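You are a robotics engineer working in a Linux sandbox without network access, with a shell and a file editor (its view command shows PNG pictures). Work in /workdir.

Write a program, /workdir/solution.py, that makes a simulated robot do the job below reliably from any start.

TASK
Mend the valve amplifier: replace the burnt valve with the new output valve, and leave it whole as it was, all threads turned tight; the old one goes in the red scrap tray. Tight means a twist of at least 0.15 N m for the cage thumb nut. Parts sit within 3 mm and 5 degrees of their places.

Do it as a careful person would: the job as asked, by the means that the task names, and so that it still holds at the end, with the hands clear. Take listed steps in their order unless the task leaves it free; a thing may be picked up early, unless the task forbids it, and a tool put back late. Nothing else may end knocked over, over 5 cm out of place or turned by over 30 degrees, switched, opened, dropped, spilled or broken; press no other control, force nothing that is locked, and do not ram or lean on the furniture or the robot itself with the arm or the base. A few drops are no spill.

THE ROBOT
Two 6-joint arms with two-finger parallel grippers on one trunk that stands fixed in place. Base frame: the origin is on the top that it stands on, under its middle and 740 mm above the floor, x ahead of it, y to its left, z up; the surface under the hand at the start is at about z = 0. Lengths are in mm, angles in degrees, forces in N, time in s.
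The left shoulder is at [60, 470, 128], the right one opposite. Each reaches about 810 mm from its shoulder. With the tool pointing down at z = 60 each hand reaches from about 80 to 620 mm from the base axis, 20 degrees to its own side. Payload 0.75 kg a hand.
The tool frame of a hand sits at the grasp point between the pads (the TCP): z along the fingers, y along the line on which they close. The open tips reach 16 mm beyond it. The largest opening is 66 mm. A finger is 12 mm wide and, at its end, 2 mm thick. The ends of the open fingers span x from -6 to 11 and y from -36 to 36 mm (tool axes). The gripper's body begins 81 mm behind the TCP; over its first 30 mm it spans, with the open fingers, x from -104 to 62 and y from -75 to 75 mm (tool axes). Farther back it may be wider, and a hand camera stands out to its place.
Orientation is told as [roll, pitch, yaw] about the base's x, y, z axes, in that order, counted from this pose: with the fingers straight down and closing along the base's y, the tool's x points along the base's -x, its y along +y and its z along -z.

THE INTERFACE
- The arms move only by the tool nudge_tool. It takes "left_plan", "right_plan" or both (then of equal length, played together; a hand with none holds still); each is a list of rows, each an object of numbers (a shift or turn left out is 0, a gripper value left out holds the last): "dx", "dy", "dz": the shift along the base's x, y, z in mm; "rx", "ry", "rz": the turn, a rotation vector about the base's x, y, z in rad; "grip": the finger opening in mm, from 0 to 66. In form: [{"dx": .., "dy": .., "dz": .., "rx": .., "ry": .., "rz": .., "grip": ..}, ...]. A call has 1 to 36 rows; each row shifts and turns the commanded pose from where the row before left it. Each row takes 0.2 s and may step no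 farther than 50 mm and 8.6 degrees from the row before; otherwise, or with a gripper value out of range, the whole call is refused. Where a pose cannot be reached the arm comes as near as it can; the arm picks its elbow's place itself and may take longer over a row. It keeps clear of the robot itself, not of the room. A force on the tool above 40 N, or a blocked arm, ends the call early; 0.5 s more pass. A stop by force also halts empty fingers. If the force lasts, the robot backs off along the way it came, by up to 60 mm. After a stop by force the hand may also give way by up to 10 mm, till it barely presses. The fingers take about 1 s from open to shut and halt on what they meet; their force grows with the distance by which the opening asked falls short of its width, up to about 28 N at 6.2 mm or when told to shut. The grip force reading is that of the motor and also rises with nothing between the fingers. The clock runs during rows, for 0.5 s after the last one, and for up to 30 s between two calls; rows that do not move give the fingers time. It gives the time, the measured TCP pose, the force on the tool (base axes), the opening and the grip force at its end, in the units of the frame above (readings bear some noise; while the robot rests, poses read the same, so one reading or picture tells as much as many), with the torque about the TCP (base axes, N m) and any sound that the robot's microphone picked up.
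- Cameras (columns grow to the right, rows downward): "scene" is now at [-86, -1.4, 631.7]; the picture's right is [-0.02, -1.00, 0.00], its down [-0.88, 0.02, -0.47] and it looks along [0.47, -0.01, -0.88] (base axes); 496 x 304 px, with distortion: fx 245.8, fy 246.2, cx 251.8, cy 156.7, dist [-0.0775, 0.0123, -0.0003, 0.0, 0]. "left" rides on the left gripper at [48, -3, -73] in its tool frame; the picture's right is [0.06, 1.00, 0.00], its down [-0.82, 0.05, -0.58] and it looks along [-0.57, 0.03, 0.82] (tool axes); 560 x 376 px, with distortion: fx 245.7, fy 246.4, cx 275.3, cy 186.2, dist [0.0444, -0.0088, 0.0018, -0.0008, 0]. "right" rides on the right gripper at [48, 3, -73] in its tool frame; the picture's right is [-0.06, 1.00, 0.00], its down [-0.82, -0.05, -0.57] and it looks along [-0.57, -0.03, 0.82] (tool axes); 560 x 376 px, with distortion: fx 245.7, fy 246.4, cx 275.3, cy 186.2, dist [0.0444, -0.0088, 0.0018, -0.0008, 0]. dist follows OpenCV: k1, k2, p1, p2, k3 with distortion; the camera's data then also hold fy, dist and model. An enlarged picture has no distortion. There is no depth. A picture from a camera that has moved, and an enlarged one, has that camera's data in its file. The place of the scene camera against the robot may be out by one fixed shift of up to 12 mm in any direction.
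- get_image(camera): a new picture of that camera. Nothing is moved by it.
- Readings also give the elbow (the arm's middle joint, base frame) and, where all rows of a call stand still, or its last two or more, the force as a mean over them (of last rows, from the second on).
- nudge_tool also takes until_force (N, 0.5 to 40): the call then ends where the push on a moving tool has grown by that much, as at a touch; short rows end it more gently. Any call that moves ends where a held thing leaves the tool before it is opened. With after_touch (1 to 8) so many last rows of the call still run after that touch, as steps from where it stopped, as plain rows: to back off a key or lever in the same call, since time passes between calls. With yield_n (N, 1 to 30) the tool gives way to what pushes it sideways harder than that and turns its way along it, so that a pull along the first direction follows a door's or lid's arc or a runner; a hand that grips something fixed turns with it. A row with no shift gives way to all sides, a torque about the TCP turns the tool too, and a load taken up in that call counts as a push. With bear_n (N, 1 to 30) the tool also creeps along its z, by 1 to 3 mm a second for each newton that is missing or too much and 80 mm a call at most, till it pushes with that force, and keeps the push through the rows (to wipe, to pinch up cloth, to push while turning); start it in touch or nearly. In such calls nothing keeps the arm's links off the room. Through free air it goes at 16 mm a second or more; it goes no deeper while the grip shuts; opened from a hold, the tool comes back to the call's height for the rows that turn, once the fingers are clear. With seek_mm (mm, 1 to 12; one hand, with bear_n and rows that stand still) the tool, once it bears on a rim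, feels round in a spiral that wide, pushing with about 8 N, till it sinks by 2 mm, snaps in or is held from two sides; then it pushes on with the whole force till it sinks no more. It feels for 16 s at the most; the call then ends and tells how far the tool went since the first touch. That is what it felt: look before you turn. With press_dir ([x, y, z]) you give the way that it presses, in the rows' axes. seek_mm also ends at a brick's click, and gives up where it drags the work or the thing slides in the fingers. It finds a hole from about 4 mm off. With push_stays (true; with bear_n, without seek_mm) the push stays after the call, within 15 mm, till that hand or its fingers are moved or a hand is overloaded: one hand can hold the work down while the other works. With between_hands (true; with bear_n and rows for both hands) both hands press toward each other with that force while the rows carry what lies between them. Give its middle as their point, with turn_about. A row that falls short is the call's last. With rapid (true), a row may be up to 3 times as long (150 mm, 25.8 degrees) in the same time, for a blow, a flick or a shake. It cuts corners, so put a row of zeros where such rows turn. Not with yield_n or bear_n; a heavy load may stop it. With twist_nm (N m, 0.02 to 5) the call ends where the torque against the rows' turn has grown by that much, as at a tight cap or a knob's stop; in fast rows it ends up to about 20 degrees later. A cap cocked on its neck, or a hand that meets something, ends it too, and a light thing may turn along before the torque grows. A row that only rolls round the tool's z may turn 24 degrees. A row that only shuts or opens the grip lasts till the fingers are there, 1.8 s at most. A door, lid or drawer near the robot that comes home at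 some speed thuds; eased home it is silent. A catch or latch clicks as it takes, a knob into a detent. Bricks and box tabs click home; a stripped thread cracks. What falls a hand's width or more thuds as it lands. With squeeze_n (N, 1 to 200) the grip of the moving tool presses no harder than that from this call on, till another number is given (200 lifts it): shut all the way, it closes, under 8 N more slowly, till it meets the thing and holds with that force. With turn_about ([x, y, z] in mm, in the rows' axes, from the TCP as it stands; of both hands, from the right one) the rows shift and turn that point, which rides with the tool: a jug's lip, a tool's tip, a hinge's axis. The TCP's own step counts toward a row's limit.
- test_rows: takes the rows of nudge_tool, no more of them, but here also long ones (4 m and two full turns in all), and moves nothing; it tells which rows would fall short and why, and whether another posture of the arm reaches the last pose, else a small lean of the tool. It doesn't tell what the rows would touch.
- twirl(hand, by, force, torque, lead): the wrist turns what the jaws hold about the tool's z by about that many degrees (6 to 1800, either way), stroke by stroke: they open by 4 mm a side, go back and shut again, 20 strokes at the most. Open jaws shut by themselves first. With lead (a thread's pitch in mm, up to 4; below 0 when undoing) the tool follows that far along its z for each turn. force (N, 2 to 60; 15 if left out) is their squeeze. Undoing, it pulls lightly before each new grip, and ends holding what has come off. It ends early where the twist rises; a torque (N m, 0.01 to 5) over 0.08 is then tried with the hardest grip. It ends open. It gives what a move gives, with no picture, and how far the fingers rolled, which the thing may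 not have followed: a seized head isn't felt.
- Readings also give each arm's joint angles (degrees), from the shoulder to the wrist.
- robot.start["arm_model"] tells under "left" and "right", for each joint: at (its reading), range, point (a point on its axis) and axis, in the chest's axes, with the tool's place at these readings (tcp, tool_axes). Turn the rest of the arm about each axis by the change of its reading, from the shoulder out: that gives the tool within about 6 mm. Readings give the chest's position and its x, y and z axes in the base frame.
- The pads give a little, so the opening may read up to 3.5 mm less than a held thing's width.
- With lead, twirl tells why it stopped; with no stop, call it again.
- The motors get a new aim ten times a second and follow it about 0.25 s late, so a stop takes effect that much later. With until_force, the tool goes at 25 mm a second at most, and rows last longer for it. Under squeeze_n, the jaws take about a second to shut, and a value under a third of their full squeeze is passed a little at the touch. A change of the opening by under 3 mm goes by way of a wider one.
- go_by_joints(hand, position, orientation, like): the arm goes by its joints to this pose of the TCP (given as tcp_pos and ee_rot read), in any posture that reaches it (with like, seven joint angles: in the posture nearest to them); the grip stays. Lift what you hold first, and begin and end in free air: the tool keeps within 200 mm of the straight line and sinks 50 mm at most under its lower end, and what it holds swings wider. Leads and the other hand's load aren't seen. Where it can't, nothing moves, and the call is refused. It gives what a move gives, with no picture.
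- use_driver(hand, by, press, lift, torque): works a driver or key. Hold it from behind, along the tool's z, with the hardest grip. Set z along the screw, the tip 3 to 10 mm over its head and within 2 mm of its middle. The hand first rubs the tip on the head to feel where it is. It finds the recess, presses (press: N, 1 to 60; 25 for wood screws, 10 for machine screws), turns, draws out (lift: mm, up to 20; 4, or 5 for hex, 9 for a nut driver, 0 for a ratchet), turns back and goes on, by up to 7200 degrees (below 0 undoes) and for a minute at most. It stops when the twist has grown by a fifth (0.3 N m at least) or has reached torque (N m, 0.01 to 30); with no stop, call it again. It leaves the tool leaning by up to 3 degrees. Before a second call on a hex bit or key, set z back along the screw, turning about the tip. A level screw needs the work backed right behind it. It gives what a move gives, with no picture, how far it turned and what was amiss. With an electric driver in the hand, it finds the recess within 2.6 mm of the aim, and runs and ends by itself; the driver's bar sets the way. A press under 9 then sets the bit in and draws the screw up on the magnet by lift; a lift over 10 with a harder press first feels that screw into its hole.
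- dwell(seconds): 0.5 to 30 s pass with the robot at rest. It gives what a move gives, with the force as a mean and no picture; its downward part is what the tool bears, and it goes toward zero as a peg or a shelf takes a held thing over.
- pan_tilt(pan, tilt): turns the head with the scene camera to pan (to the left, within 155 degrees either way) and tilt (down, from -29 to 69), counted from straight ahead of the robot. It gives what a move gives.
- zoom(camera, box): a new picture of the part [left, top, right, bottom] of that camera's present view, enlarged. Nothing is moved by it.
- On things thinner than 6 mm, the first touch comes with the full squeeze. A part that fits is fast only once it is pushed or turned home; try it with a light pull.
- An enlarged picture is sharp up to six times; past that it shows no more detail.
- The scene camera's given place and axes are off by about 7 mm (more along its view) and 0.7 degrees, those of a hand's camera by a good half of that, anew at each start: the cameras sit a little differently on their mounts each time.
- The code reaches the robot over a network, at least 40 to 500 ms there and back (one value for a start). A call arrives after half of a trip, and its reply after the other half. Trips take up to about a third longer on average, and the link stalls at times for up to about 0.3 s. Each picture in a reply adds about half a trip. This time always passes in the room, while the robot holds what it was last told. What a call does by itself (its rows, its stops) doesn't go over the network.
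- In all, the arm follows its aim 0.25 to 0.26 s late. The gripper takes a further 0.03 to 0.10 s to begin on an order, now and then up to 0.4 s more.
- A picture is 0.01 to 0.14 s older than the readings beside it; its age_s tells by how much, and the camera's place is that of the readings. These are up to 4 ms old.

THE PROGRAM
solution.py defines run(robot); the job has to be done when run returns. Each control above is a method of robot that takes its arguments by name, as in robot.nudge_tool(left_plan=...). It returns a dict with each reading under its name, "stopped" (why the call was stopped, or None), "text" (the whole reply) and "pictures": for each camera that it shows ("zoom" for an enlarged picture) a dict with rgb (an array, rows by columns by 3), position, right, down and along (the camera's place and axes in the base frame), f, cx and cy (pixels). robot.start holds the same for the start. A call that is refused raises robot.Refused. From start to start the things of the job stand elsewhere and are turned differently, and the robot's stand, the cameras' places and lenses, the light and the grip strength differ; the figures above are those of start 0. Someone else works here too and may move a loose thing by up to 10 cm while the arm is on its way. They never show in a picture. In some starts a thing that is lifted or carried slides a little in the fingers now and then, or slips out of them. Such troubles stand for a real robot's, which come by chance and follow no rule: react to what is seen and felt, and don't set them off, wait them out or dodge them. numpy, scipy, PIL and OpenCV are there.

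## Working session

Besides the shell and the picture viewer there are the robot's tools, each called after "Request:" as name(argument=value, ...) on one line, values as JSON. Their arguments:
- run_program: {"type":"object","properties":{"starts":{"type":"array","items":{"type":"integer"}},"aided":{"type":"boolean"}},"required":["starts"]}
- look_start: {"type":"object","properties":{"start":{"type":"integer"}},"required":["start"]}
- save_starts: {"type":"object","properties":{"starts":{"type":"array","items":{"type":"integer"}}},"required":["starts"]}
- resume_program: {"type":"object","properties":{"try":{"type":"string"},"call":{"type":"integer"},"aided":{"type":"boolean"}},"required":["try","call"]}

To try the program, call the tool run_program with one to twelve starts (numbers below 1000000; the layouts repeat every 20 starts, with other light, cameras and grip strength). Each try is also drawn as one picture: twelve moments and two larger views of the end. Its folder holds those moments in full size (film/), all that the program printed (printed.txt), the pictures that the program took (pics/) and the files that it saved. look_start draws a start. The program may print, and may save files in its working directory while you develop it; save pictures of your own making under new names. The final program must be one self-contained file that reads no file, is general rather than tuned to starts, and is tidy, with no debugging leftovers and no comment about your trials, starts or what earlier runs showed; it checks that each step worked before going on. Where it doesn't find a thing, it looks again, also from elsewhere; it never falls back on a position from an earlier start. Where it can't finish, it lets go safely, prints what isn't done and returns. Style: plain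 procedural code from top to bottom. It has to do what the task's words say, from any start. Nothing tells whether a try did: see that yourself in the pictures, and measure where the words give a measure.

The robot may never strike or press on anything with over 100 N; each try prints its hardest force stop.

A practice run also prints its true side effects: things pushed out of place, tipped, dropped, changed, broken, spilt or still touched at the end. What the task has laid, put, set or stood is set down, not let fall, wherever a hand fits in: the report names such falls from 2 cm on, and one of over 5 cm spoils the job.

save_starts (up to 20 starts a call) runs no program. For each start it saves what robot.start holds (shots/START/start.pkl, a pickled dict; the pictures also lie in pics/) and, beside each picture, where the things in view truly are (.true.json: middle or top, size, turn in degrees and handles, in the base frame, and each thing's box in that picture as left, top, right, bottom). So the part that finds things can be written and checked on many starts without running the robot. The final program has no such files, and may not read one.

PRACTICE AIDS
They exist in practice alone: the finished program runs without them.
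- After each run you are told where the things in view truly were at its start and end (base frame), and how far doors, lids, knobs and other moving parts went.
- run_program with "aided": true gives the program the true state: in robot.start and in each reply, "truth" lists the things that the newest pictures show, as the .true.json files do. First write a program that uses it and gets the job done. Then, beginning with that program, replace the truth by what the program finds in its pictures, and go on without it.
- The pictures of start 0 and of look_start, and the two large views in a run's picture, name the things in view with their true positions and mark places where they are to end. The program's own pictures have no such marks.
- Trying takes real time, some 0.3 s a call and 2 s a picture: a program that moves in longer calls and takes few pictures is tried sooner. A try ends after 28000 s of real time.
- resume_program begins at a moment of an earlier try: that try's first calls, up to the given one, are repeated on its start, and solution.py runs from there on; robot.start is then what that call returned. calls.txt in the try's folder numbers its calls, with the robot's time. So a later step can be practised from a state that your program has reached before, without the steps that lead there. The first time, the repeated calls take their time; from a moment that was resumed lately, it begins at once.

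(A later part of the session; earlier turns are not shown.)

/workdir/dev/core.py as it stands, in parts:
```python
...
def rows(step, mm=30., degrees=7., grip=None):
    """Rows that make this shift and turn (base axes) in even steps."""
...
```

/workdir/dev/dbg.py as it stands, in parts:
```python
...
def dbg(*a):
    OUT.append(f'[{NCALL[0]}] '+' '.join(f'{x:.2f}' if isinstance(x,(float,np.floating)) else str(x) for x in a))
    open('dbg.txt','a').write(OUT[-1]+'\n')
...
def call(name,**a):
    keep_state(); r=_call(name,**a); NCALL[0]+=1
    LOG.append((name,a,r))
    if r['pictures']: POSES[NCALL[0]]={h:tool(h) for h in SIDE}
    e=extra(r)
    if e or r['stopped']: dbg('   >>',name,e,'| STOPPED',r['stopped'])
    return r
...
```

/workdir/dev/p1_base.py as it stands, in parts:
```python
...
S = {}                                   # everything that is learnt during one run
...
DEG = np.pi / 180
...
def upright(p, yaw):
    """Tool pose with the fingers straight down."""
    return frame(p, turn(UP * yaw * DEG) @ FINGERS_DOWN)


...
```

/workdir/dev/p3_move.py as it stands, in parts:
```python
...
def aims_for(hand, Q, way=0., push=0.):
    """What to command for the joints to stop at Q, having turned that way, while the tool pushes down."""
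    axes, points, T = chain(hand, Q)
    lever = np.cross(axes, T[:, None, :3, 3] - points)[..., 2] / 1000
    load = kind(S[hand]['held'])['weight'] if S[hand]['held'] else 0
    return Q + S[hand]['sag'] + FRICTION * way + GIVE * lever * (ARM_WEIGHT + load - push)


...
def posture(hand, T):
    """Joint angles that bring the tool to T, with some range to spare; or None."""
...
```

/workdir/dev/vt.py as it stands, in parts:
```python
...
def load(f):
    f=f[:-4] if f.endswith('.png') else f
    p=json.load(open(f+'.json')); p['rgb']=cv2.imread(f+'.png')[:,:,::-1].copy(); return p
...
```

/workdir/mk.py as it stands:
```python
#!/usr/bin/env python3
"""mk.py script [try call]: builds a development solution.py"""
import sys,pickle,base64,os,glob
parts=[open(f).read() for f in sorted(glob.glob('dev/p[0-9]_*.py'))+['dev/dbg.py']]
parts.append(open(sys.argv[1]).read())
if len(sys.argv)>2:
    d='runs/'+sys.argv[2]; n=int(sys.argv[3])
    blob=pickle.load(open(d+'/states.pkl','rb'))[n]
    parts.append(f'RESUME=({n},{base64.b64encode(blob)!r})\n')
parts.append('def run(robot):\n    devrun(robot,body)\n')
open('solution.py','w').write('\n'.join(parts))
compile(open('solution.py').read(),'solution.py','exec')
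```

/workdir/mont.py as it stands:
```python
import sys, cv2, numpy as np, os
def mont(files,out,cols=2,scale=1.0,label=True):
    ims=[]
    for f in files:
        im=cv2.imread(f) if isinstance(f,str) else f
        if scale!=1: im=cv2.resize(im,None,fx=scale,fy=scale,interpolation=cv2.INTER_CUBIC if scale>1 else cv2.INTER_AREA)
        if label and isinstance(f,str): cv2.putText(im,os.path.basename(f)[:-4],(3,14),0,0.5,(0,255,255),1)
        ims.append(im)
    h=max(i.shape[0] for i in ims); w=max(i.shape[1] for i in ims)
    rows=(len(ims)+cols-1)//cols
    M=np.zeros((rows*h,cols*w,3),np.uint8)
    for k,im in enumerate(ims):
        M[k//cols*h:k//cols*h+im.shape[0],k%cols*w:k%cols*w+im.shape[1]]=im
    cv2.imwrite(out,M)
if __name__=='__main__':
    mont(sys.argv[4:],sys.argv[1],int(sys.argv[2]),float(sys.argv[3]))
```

```bash
cd /workdir && python3 - <<'E'
exec(open('dev/off.py').read())
ST=pickle.load(open('runs/018_start0/states.pkl','rb')); L=pickle.load(open('runs/018_start0/log.pkl','rb'))
for h,rng in (('left',range(20,35)),('right',range(165,197))):
  prev=None
  for n in rng:
    s=pickle.loads(ST[n]); H=s[h]; S.update(s)
    if prev is not None:
        print(n,L[n-1][0][:5],len(L[n-1][1].get(h+'_plan',[])),'dq',(H['q']-prev['q'])/DEG,'daim',(H['aim']-prev['aim'])/DEG,'fr',(H['aim']-aims_for(h,H['q'])[0]+H['sag'])/DEG,'sag',H['sag']/DEG)
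    prev=H
E
python3 mont.py /tmp/m.png 3 0.95 runs/018_start7/f0160_sight* runs/018_start7/f0162_sight* runs/018_start0/f0172_hold* runs/018_start0/f0012* runs/018_start0/f0130_hold* runs/018_start1/pics/013_left.png
```

```text
21 nudge 6 dq [-0.14  2.1   3.97  0.28 -5.61 -0.66] daim [-0.67  1.97  4.16  0.29 -5.86 -0.85] fr [-0.19  0.22  0.56  0.05 -0.05 -0.13] sag [ 0.05 -0.16  0.08  0.    0.08  0.04]
22 nudge 2 dq [ 0.   -0.11  0.11 -0.26 -0.17  0.21] daim [ 0.19 -1.    0.09 -0.28 -0.05  0.79] fr [-0.01 -0.66  0.53  0.03  0.07  0.46] sag [ 0.05 -0.19  0.1   0.08  0.13  0.11]
23 nudge 2 dq [-0.01  0.    0.02 -0.01  0.35  0.28] daim [-0.04 -0.03  0.02  0.28  0.25  0.07] fr [-0.04 -0.7   0.53  0.32 -0.03  0.25] sag [ 0.05 -0.23  0.11  0.17 -0.03  0.01]
24 nudge 2 dq [ 0.01 -0.04 -0.01  0.51 -0.13 -0.77] daim [ 0.08 -0.03 -0.17  0.08 -0.36 -0.7 ] fr [ 0.04 -0.69  0.37 -0.1  -0.26  0.32] sag [ 0.04 -0.23  0.12 -0.05 -0.11  0.31]
25 nudge 2 dq [-0.04 -0.05  0.07 -0.65 -0.16  1.  ] daim [-0.08  0.25  0.11 -0.42 -0.08  0.9 ] fr [-0.01 -0.38  0.42  0.13 -0.18  0.22] sag [ 0.06 -0.21  0.1   0.12 -0.09  0.07]
26 nudge 2 dq [ 0.01  0.01 -0.03  0.21 -0.1  -0.16] daim [ 0.36  0.66 -0.78  0.37  0.2  -0.84] fr [ 0.34  0.27 -0.34  0.28  0.12 -0.46] sag [ 0.07 -0.19  0.09  0.16 -0.02 -0.06]
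27 get_i 0 dq [ 0.02 -0.04  0.03 -0.04 -0.04  0.01] daim [0. 0. 0. 0. 0. 0.] fr [ 0.32  0.31 -0.37  0.33  0.16 -0.46] sag [ 0.07 -0.19  0.09  0.16 -0.02 -0.06]
28 nudge 2 dq [-0.03  0.04  0.19  0.34 -0.25 -0.71] daim [-0.56  0.07  1.12  0.1  -0.48 -0.29] fr [-0.21  0.34  0.56  0.09 -0.07 -0.04] sag [ 0.06 -0.15  0.12  0.06  0.01  0.13]
29 nudge 2 dq [ 0.04  0.06  0.21 -0.35  0.02  0.47] daim [ 0.02  0.05  0.03 -0.3   0.23  0.79] fr [-0.23  0.33  0.38  0.14  0.13  0.28] sag [ 0.02 -0.13  0.02  0.17  0.02  0.04]
30 nudge 2 dq [-0.16 -0.05 -0.23  0.43  0.05 -0.43] daim [-0.08 -0.05 -0.93  0.31 -0.01 -0.69] fr [-0.15  0.32 -0.32  0.01  0.08  0.02] sag [ 0.07 -0.09  0.07  0.01  0.01  0.21]
31 nudge 2 dq [ 0.05  0.1   0.14 -0.25 -0.29  0.05] daim [ 0.58  0.11  0.88 -0.35 -0.18  0.77] fr [ 0.38  0.33  0.41 -0.09  0.18  0.73] sag [ 0.1  -0.11  0.02  0.01  0.16  0.34]
32 nudge 2 dq [-0.03 -0.04 -0.11 -0.09  0.48  0.58] daim [ 0.03 -0.92 -0.89  0.07  0.34  0.14] fr [ 0.44 -0.54 -0.37  0.07  0.04  0.29] sag [ 0.15 -0.1   0.04  0.06  0.03  0.13]
33 nudge 2 dq [ 0.21  0.02  0.05  0.1  -0.39 -0.31] daim [ 0.05  0.64  0.85  0.18 -0.33 -0.81] fr [ 0.29  0.08  0.43  0.15  0.1  -0.21] sag [ 0.08 -0.1   0.03  0.05  0.13  0.11]
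34 nudge 5 dq [-0.17  1.95  2.39  0.12 -4.32 -0.2 ] daim [-0.61  2.18  2.53 -0.12 -4.33  0.16] fr [-0.15  0.3   0.56 -0.1   0.08  0.15] sag [ 0.1  -0.13  0.09 -0.03  0.16  0.2 ]
166 nudge 3 dq [-0.28 -0.07  2.99  0.34 -2.73 -0.41] daim [-0.2  -0.03  3.36  0.29 -2.6  -0.81] fr [-0.3   0.53  0.36  0.17  0.05 -0.05] sag [-0.01  0.05  0.07  0.05  0.01  0.21]
167 nudge 2 dq [-0.04  0.05 -0.34  0.01  0.42  0.36] daim [-0.06  0.05 -1.04  0.03  0.41  0.65] fr [-0.32  0.53 -0.34  0.18  0.05  0.24] sag [-0.04  0.07  0.08  0.07 -0.03  0.05]
168 nudge 2 dq [-0.09  0.05  0.01  0.26 -0.07 -0.31] daim [-0.03  0.02  0.54  0.02 -0.23 -0.76] fr [-0.26  0.5   0.2  -0.06 -0.11 -0.21] sag [-0.02  0.06  0.08 -0.07 -0.02  0.07]
169 nudge 2 dq [-0.02 -0.08 -0.04 -0.43  0.37  0.01] daim [ 0.54 -0.73 -0.13 -0.33  0.15  0.62] fr [ 0.3  -0.15  0.1   0.05 -0.33  0.4 ] sag [ 0.02  0.1   0.1   0.06 -0.23  0.09]
170 nudge 2 dq [ 0.05  0.12 -0.04  0.38 -0.46  0.03] daim [ 0.03  0.75  0.45  0.33 -0.35 -0.  ] fr [ 0.28  0.49  0.6  -0.01 -0.22  0.37] sag [ 0.02  0.06  0.15 -0.04 -0.17  0.09]
171 nudge 2 dq [ 0.01 -0.06  0.77 -0.42 -0.24  0.01] daim [-0.22 -0.93  0.05 -0.3   0.26 -0.3 ] fr [ 0.05 -0.39 -0.13  0.12  0.28  0.06] sag [ 0.01  0.06 -0.15  0.11  0.04  0.08]
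172 get_i 0 dq [-0.02 -0.04  0.07 -0.02 -0.05 -0.01] daim [0. 0. 0. 0. 0. 0.] fr [ 0.07 -0.34 -0.2   0.14  0.33  0.06] sag [ 0.01  0.06 -0.15  0.11  0.04  0.08]
173 nudge 2 dq [ 0.    0.07 -1.17  0.18  0.75  0.01] daim [-0.44  0.93 -1.21  0.55  0.3  -0.43] fr [-0.37  0.51 -0.24  0.51 -0.12 -0.38] sag [-0.06  0.06  0.05  0.29 -0.12 -0.01]
174 nudge 2 dq [-0.07 -0.09  0.22  0.51 -0.24 -0.2 ] daim [-0.08 -0.51  1.04  0.18 -0.36 -0.09] fr [-0.38  0.09  0.58  0.18 -0.25 -0.27] sag [-0.1   0.11  0.12  0.16 -0.14  0.01]
175 nudge 2 dq [-0.12  0.02  0.55 -0.05 -0.48  0.06] daim [-0.04  0.56  0.07 -0.33 -0.01  0.62] fr [-0.3   0.63  0.1  -0.1   0.23  0.3 ] sag [-0.06  0.15 -0.15  0.07  0.14  0.  ]
176 nudge 2 dq [-0.02  0.24 -0.84 -0.29  0.8  -0.08] daim [ 0.56  0.04 -1.1  -0.1   0.46 -0.45] fr [ 0.28  0.43 -0.16  0.09 -0.11 -0.08] sag [-0.01  0.05  0.1   0.14 -0.07  0.04]
177 nudge 2 dq [ 0.01  0.04  0.44  0.04 -0.35  0.09] daim [ 0.05 -1.    1.08  0.28 -0.4   0.48] fr [ 0.32 -0.61  0.48  0.33 -0.17  0.31] sag [ 0.03 -0.07  0.08  0.19 -0.07  0.03]
178 nudge 2 dq [ 0.02 -0.07 -0.01  0.34 -0.21  0.  ] daim [ 0.04 -0.13 -0.86  0.05  0.11 -0.59] fr [ 0.34 -0.67 -0.37  0.04  0.16 -0.28] sag [ 0.06 -0.16  0.06  0.04  0.06  0.01]
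179 get_i 0 dq [ 0.   -0.06  0.11 -0.01 -0.09  0.01] daim [0. 0. 0. 0. 0. 0.] fr [ 0.34 -0.61 -0.48  0.04  0.25 -0.29] sag [ 0.06 -0.16  0.06  0.04  0.06  0.01]
180 nudge 2 dq [ 0.01 -0.03 -0.13  0.06  0.12 -0.09] daim [-0.15 -0.13  0.06 -0.28  0.14 -0.08] fr [ 0.17 -0.7  -0.28 -0.29  0.28 -0.28] sag [ 0.06 -0.22  0.11 -0.1   0.13  0.01]
181 nudge 2 dq [-0.01 -0.02  0.1  -0.35  0.53 -0.19] daim [-0.11 -0.05  0.88 -0.14  0.07  0.42] fr [ 0.07 -0.74  0.49 -0.07 -0.18  0.33] sag [ 0.06 -0.26  0.09 -0.02 -0.12  0.14]
182 nudge 2 dq [ 0.01 -0.11 -0.01  0.19 -0.66  0.41] daim [ 0.08 -0.04 -0.85  0.27 -0.44  0.31] fr [ 0.14 -0.66 -0.34  0.01  0.04  0.23] sag [ 0.06 -0.23  0.08 -0.06  0.04  0.02]
183 nudge 2 dq [ 0.01 -0.   -0.04 -0.09  0.11 -0.38] daim [-0.06  0.93  0.19 -0.24  0.35 -0.72] fr [ 0.07  0.26 -0.11 -0.13  0.28 -0.1 ] sag [ 0.06 -0.21  0.1  -0.05  0.12  0.12]
184 nudge 2 dq [-0.    0.1  -0.2   0.03  0.98  0.19] daim [-0.1   0.03  0.63  0.2   0.09  0.71] fr [-0.02  0.18  0.71  0.04 -0.62  0.41] sag [ 0.05 -0.24  0.23 -0.05 -0.18  0.12]
185 nudge 2 dq [-0.04 -0.09  0.2  -0.03 -0.78 -0.03] daim [ 0.   -0.93  0.15 -0.08 -0.49 -0.44] fr [ 0.01 -0.66  0.67 -0.01 -0.33  0.  ] sag [ 0.07 -0.22  0.25 -0.03 -0.21  0.13]
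186 nudge 3 dq [ 0.02 -0.09  0.51  0.05 -0.51 -0.1 ] daim [ 0.21  0.48  0.64  0.09 -0.63 -0.02] fr [ 0.21 -0.09  0.81  0.02 -0.46  0.08] sag [ 0.07 -0.22  0.25 -0.03 -0.21  0.13]
187 nudge 3 dq [-0.01 -0.01  0.39 -0.09 -0.41 -0.01] daim [-0.09  0.4   0.31 -0.08 -0.29  0.35] fr [ 0.13  0.32  0.73  0.04 -0.34  0.44] sag [ 0.07 -0.22  0.25 -0.03 -0.21  0.13]
188 nudge 2 dq [ 0.04  0.08  0.39 -0.04 -0.38  0.03] daim [ 0.08 -0.01  0.3   0.12 -0.29  0.03] fr [ 0.17  0.23  0.64  0.2  -0.25  0.44] sag [ 0.07 -0.22  0.25 -0.03 -0.21  0.13]
189 nudge 2 dq [-0.01  0.03  0.23  0.14 -0.09  0.07] daim [-0.35 -0.45  0.3   0.   -0.29 -0.41] fr [-0.16 -0.24  0.7   0.07 -0.45 -0.04] sag [ 0.07 -0.22  0.25 -0.03 -0.21  0.13]
190 nudge 2 dq [-0.01 -0.06  0.63 -0.09 -0.62 -0.02] daim [ 0.1  -0.46  0.29 -0.11 -0.29 -0.23] fr [-0.05 -0.65  0.36  0.05 -0.12 -0.24] sag [ 0.07 -0.22  0.25 -0.03 -0.21  0.13]
191 nudge 2 dq [-0.02  0.01 -0.02  0.17 -0.02 -0.33] daim [ 0.11  0.8  -0.27  0.11 -0.29 -0.02] fr [ 0.09  0.15  0.12 -0.   -0.39  0.07] sag [ 0.07 -0.22  0.25 -0.03 -0.21  0.13]
192 nudge 2 dq [ 0.   -0.06  0.53  0.   -0.47 -0.01] daim [ 0.16 -0.11  0.85 -0.2  -0.29  0.58] fr [ 0.25  0.1   0.44 -0.2  -0.21  0.66] sag [ 0.07 -0.22  0.25 -0.03 -0.21  0.13]
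193 nudge 2 dq [ 0.05  0.02  0.05 -0.17 -0.03  0.36] daim [-0.02  0.21  0.28  0.   -0.28 -0.02] fr [ 0.18  0.28  0.67 -0.03 -0.46  0.28] sag [ 0.07 -0.22  0.25 -0.03 -0.21  0.13]
194 nudge 2 dq [-0.03  0.09  0.74  0.14 -0.88 -0.07] daim [-0.4   0.    0.28  0.2  -0.28 -0.62] fr [-0.19  0.19  0.21  0.04  0.14 -0.27] sag [ 0.07 -0.22  0.25 -0.03 -0.21  0.13]
195 nudge 2 dq [-0.02 -0.05 -0.34  0.02  0.41 -0.2 ] daim [ 0.23 -0.87 -0.56 -0.2  -0.08 -0.02] fr [ 0.06 -0.62 -0.   -0.18 -0.35 -0.09] sag [ 0.07 -0.22  0.25 -0.03 -0.21  0.13]
196 get_i 0 dq [ 0.04 -0.03  0.05 -0.09 -0.02  0.05] daim [0. 0. 0. 0. 0. 0.] fr [ 0.02 -0.59 -0.05 -0.09 -0.32 -0.15] sag [ 0.07 -0.22  0.25 -0.03 -0.21  0.13][ WARN:0@0.020] global loadsave.cpp:275 findDecoder imread_('runs/018_start1/pics/013_left.png'): can't open/read file: check file path/integrity
Traceback (most recent call last):
  File "/workdir/mont.py", line 16, in <module>
    mont(sys.argv[4:],sys.argv[1],int(sys.argv[2]),float(sys.argv[3]))
    ~~~~^^^^^^^^^^^^^^^^^^^^^^^^^^^^^^^^^^^^^^^^^^^^^^^^^^^^^^^^^^^^^^
  File "/workdir/mont.py", line 6, in mont
    if scale!=1: im=cv2.resize(im,None,fx=scale,fy=scale,interpolation=cv2.INTER_CUBIC if scale>1 else cv2.INTER_AREA)
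                    ~~~~~~~~~~^^^^^^^^^^^^^^^^^^^^^^^^^^^^^^^^^^^^^^^^^^^^^^^^^^^^^^^^^^^^^^^^^^^^^^^^^^^^^^^^^^^^^^^^
cv2.error: OpenCV(4.12.0) /io/opencv/modules/imgproc/src/resize.cpp:4208: error: (-215:Assertion failed) !ssize.empty() in function 'resize'
```

View /tmp/m.png

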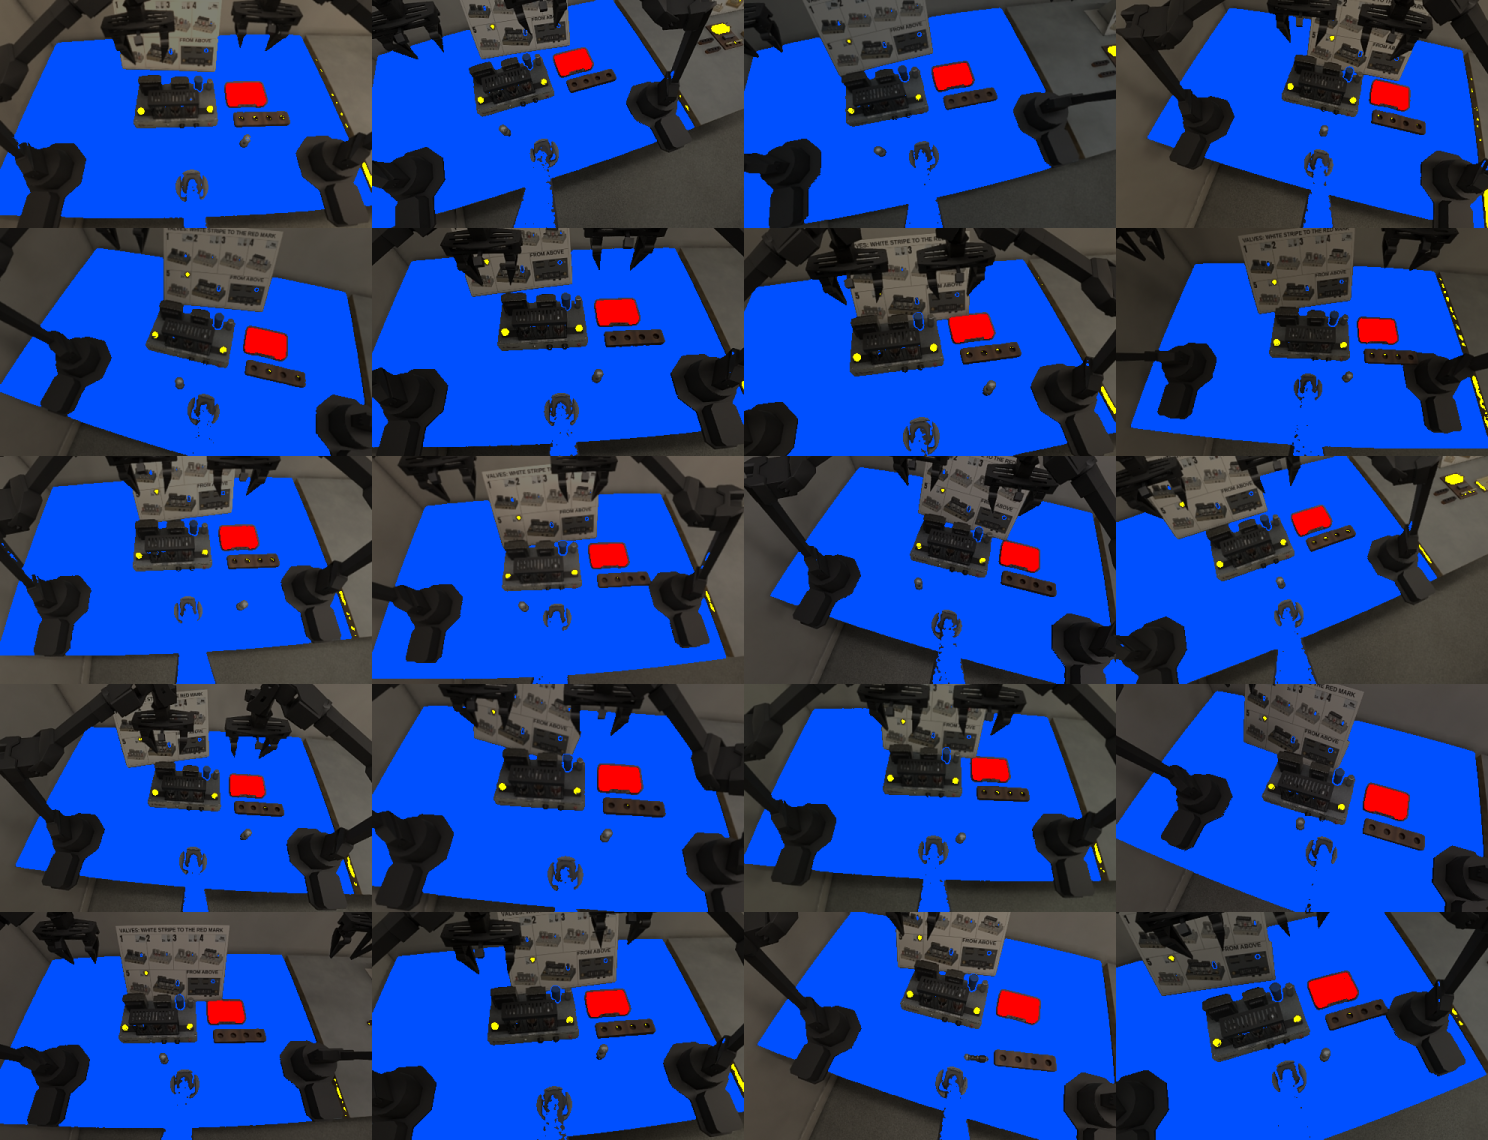

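```bash
cd /workdir && rm /tmp/m.png; ls runs/018_start1/pics | tr '\n' ' '; python3 mont.py /tmp/m.png 3 0.9 runs/018_start7/f0160_sight* runs/018_start7/f0162_sight* runs/018_start0/f0172_hold* runs/018_start0/f0012* runs/018_start0/f0130_hold* $(ls runs/018_start1/pics/*left.png | sed -n 2p)
cat > dev/f2.py <<'E'
def body():
    h='left'; P=[230,190,200]
    q=posture(h,upright(P,-90)); call('go_by_joints',hand=h,position=P,orientation=[0,0,-90],like=np.insert(q/DEG,2,0).tolist()); S[h]['aim']=q
    def rep(tag,rows,n=6,**o):
        out=[]
        for i in range(n):
            r=call('nudge_tool',left_plan=rows(i),**o); out.append(np.r_[(S[h]['q']-q)/DEG,np.array(r['left_tcp_pos'])-P])
        out=np.array(out); dbg(tag,'sd',out.std(0),'mean',out.mean(0))
    z={'dx':0.}
    rep('zero',lambda i:[z]); rep('zero4',lambda i:[z]*4)
    rep('tiny',lambda i:[{'dz':0.02*(-1)**i}],10); rep('tiny+0',lambda i:[{'dz':0.02*(-1)**i},z,z],10)
    rep('1mm back',lambda i:[{'dz':1.},{'dz':-1.}],10); rep('10mm back',lambda i:[{'dz':10.},z,{'dz':-10.},z],10)
    rep('10mm back slow',lambda i:[{'dz':10.},z]+[{'dz':-2.}]*5+[z]*3,10)
    rep('zero',lambda i:[z])
    out=[]
    for i in range(5): call('dwell',seconds=1); out.append((S[h]['q']-q)/DEG)
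    dbg('dwell',np.array(out))
E
./mk.py dev/f2.py
```

```text
000_left.json 000_left.png 000_right.json 000_right.png 000_scene.json 000_scene.png 008_scene.json 008_scene.png 009_zoom.json 009_zoom.png 010_scene.json 010_scene.png 011_zoom.json 011_zoom.png 012_scene.json 012_scene.png 013_zoom.json 013_zoom.png 014_left.json 014_left.png 016_left.json 016_left.png 018_right.json 018_right.png 021_right.json 021_right.png 023_left.json 023_left.png 
```

View /tmp/m.png

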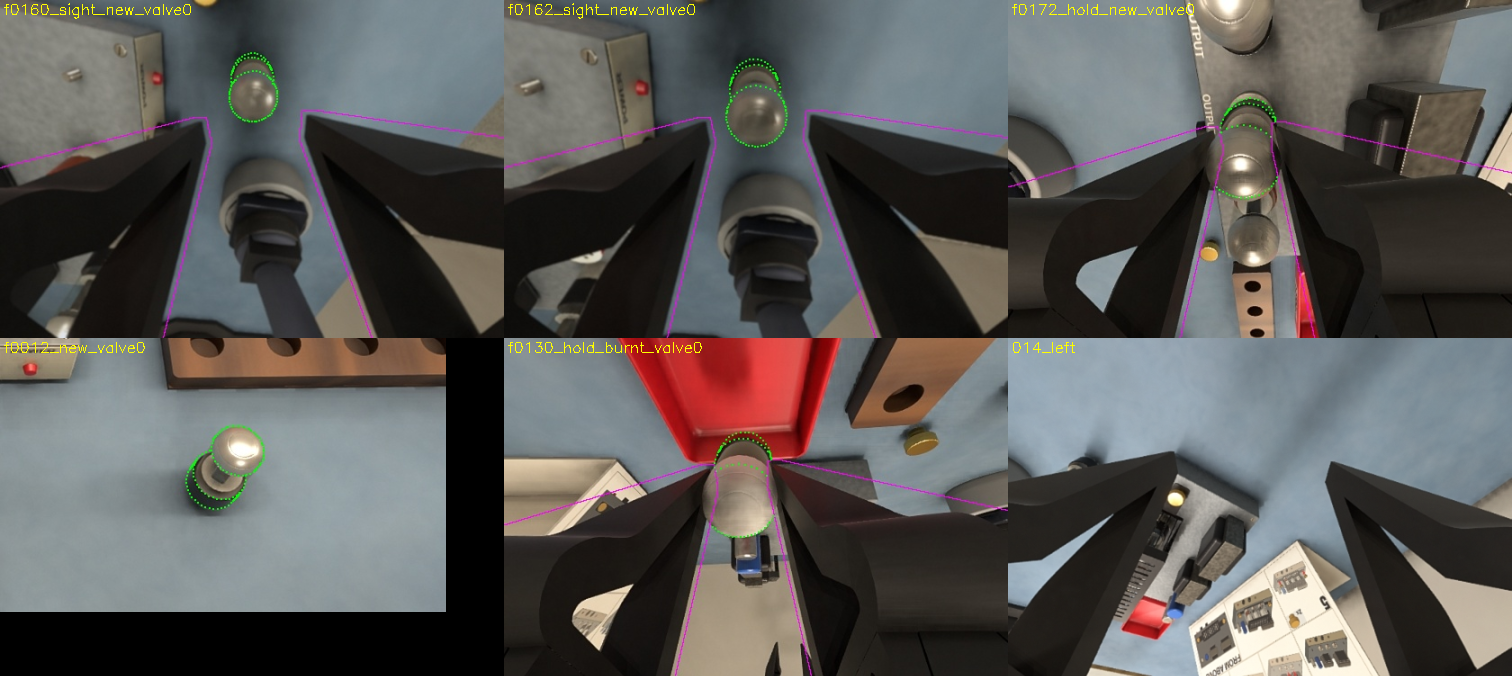

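Request:
run_program(starts=[0], aided=true)

```text
start 0: the program ran to its end; ended at 123 s after 75 calls; force stops 0; side effects: none; picture: runs/019_start0/film.png
truly, at the start (base frame, mm): valve cage middle [252.0, 50.0, 104.0], turned -90.0 degrees; output valve middle [252.0, 104.0, 100.0], turned -90.0 degrees; output valve middle [135.0, -181.0, 43.0], turned 143.0 degrees; rectifier valve middle [252.0, -4.0, 100.0], turned -90.0 degrees; cage thumb nut middle [252.0, 172.0, 68.0], turned -90.0 degrees; cage thumb nut middle [252.0, -72.0, 68.0], turned -90.0 degrees; burnt valve middle [252.0, 50.0, 100.0], turned -90.0 degrees; red scrap tray top [345.0, -225.0, 4.0], turned -90.0 degrees; amplifier chassis middle [293.0, 50.0, 62.0], turned -90.0 degrees; scrap tray middle [345.0, -225.0, 17.0], turned -90.0 degrees; valve holder middle [235.0, -270.0, 10.0], turned 0.0 degrees; leaflet middle [595.0, 81.0, 133.0], turned -95.0 degrees
truly, at the end (base frame, mm): valve cage middle [252.0, 50.0, 104.0], turned -90.0 degrees; output valve middle [252.0, 104.0, 100.0], turned -90.0 degrees; output valve middle [135.0, -181.0, 43.0], turned 143.0 degrees; rectifier valve middle [252.0, -4.0, 100.0], turned -90.0 degrees; cage thumb nut middle [252.0, 172.0, 68.0], turned -90.0 degrees; cage thumb nut middle [252.0, -72.0, 68.0], turned -90.0 degrees; burnt valve middle [252.0, 50.0, 100.0], turned -90.0 degrees; red scrap tray top [345.0, -225.0, 4.0], turned -90.0 degrees; amplifier chassis middle [293.0, 50.0, 62.0], turned -90.0 degrees; scrap tray middle [345.0, -225.0, 17.0], turned -90.0 degrees; valve holder middle [235.0, -270.0, 10.0], turned 0.0 degrees; leaflet middle [595.0, 81.0, 133.0], turned -95.0 degrees
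```

```bash
cd /workdir && cat runs/019_start0/dbg.txt
```

```text
[8] zero sd [0.02 0.04 0.03 0.01 0.06 0.02 0.07 0.22 0.05] mean [ 0.28  1.02  0.22  0.02  0.04  0.18 -1.37 -1.   -6.95]
[14] zero4 sd [0.02 0.03 0.04 0.   0.01 0.03 0.   0.17 0.05] mean [ 0.23  0.9   0.36  0.03  0.05  0.2  -1.5  -0.25 -6.97]
[24] tiny sd [0.01 0.02 0.01 0.   0.01 0.01 0.   0.09 0.06] mean [ 0.17  0.83  0.42  0.03  0.05  0.17 -1.4   0.23 -6.93]
[34] tiny+0 sd [0.01 0.01 0.01 0.   0.01 0.01 0.04 0.1  0.07] mean [ 0.13  0.78  0.44  0.03  0.09  0.13 -1.32  0.58 -6.68]
[44] 1mm back sd [0.02 0.04 0.02 0.02 0.03 0.02 0.03 0.12 0.15] mean [ 0.08  0.68  0.44  0.04  0.16  0.08 -1.31  1.02 -6.18]
[54] 10mm back sd [0.02 0.03 0.07 0.03 0.06 0.02 0.11 0.24 0.34] mean [ 0.02  0.65  0.05  0.06  0.23  0.02 -0.39  0.01 -3.93]
[64] 10mm back slow sd [0.02 0.02 0.07 0.03 0.04 0.03 0.13 0.19 0.33] mean [-0.03  0.6   0.07  0.06  0.21 -0.03 -0.18  0.22 -3.77]
[70] zero sd [0.01 0.02 0.06 0.02 0.03 0.01 0.08 0.17 0.2 ] mean [-0.06  0.59  0.2   0.09  0.21 -0.07 -0.4   0.75 -4.43]
[75] dwell [[-0.04  0.6   0.25  0.04  0.23 -0.04]
 [-0.05  0.58  0.29  0.04  0.21 -0.05]
 [-0.07  0.6   0.29  0.04  0.19 -0.07]
 [-0.08  0.58  0.31  0.04  0.19 -0.08]
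 [-0.08  0.58  0.33  0.04  0.17 -0.08]]
```

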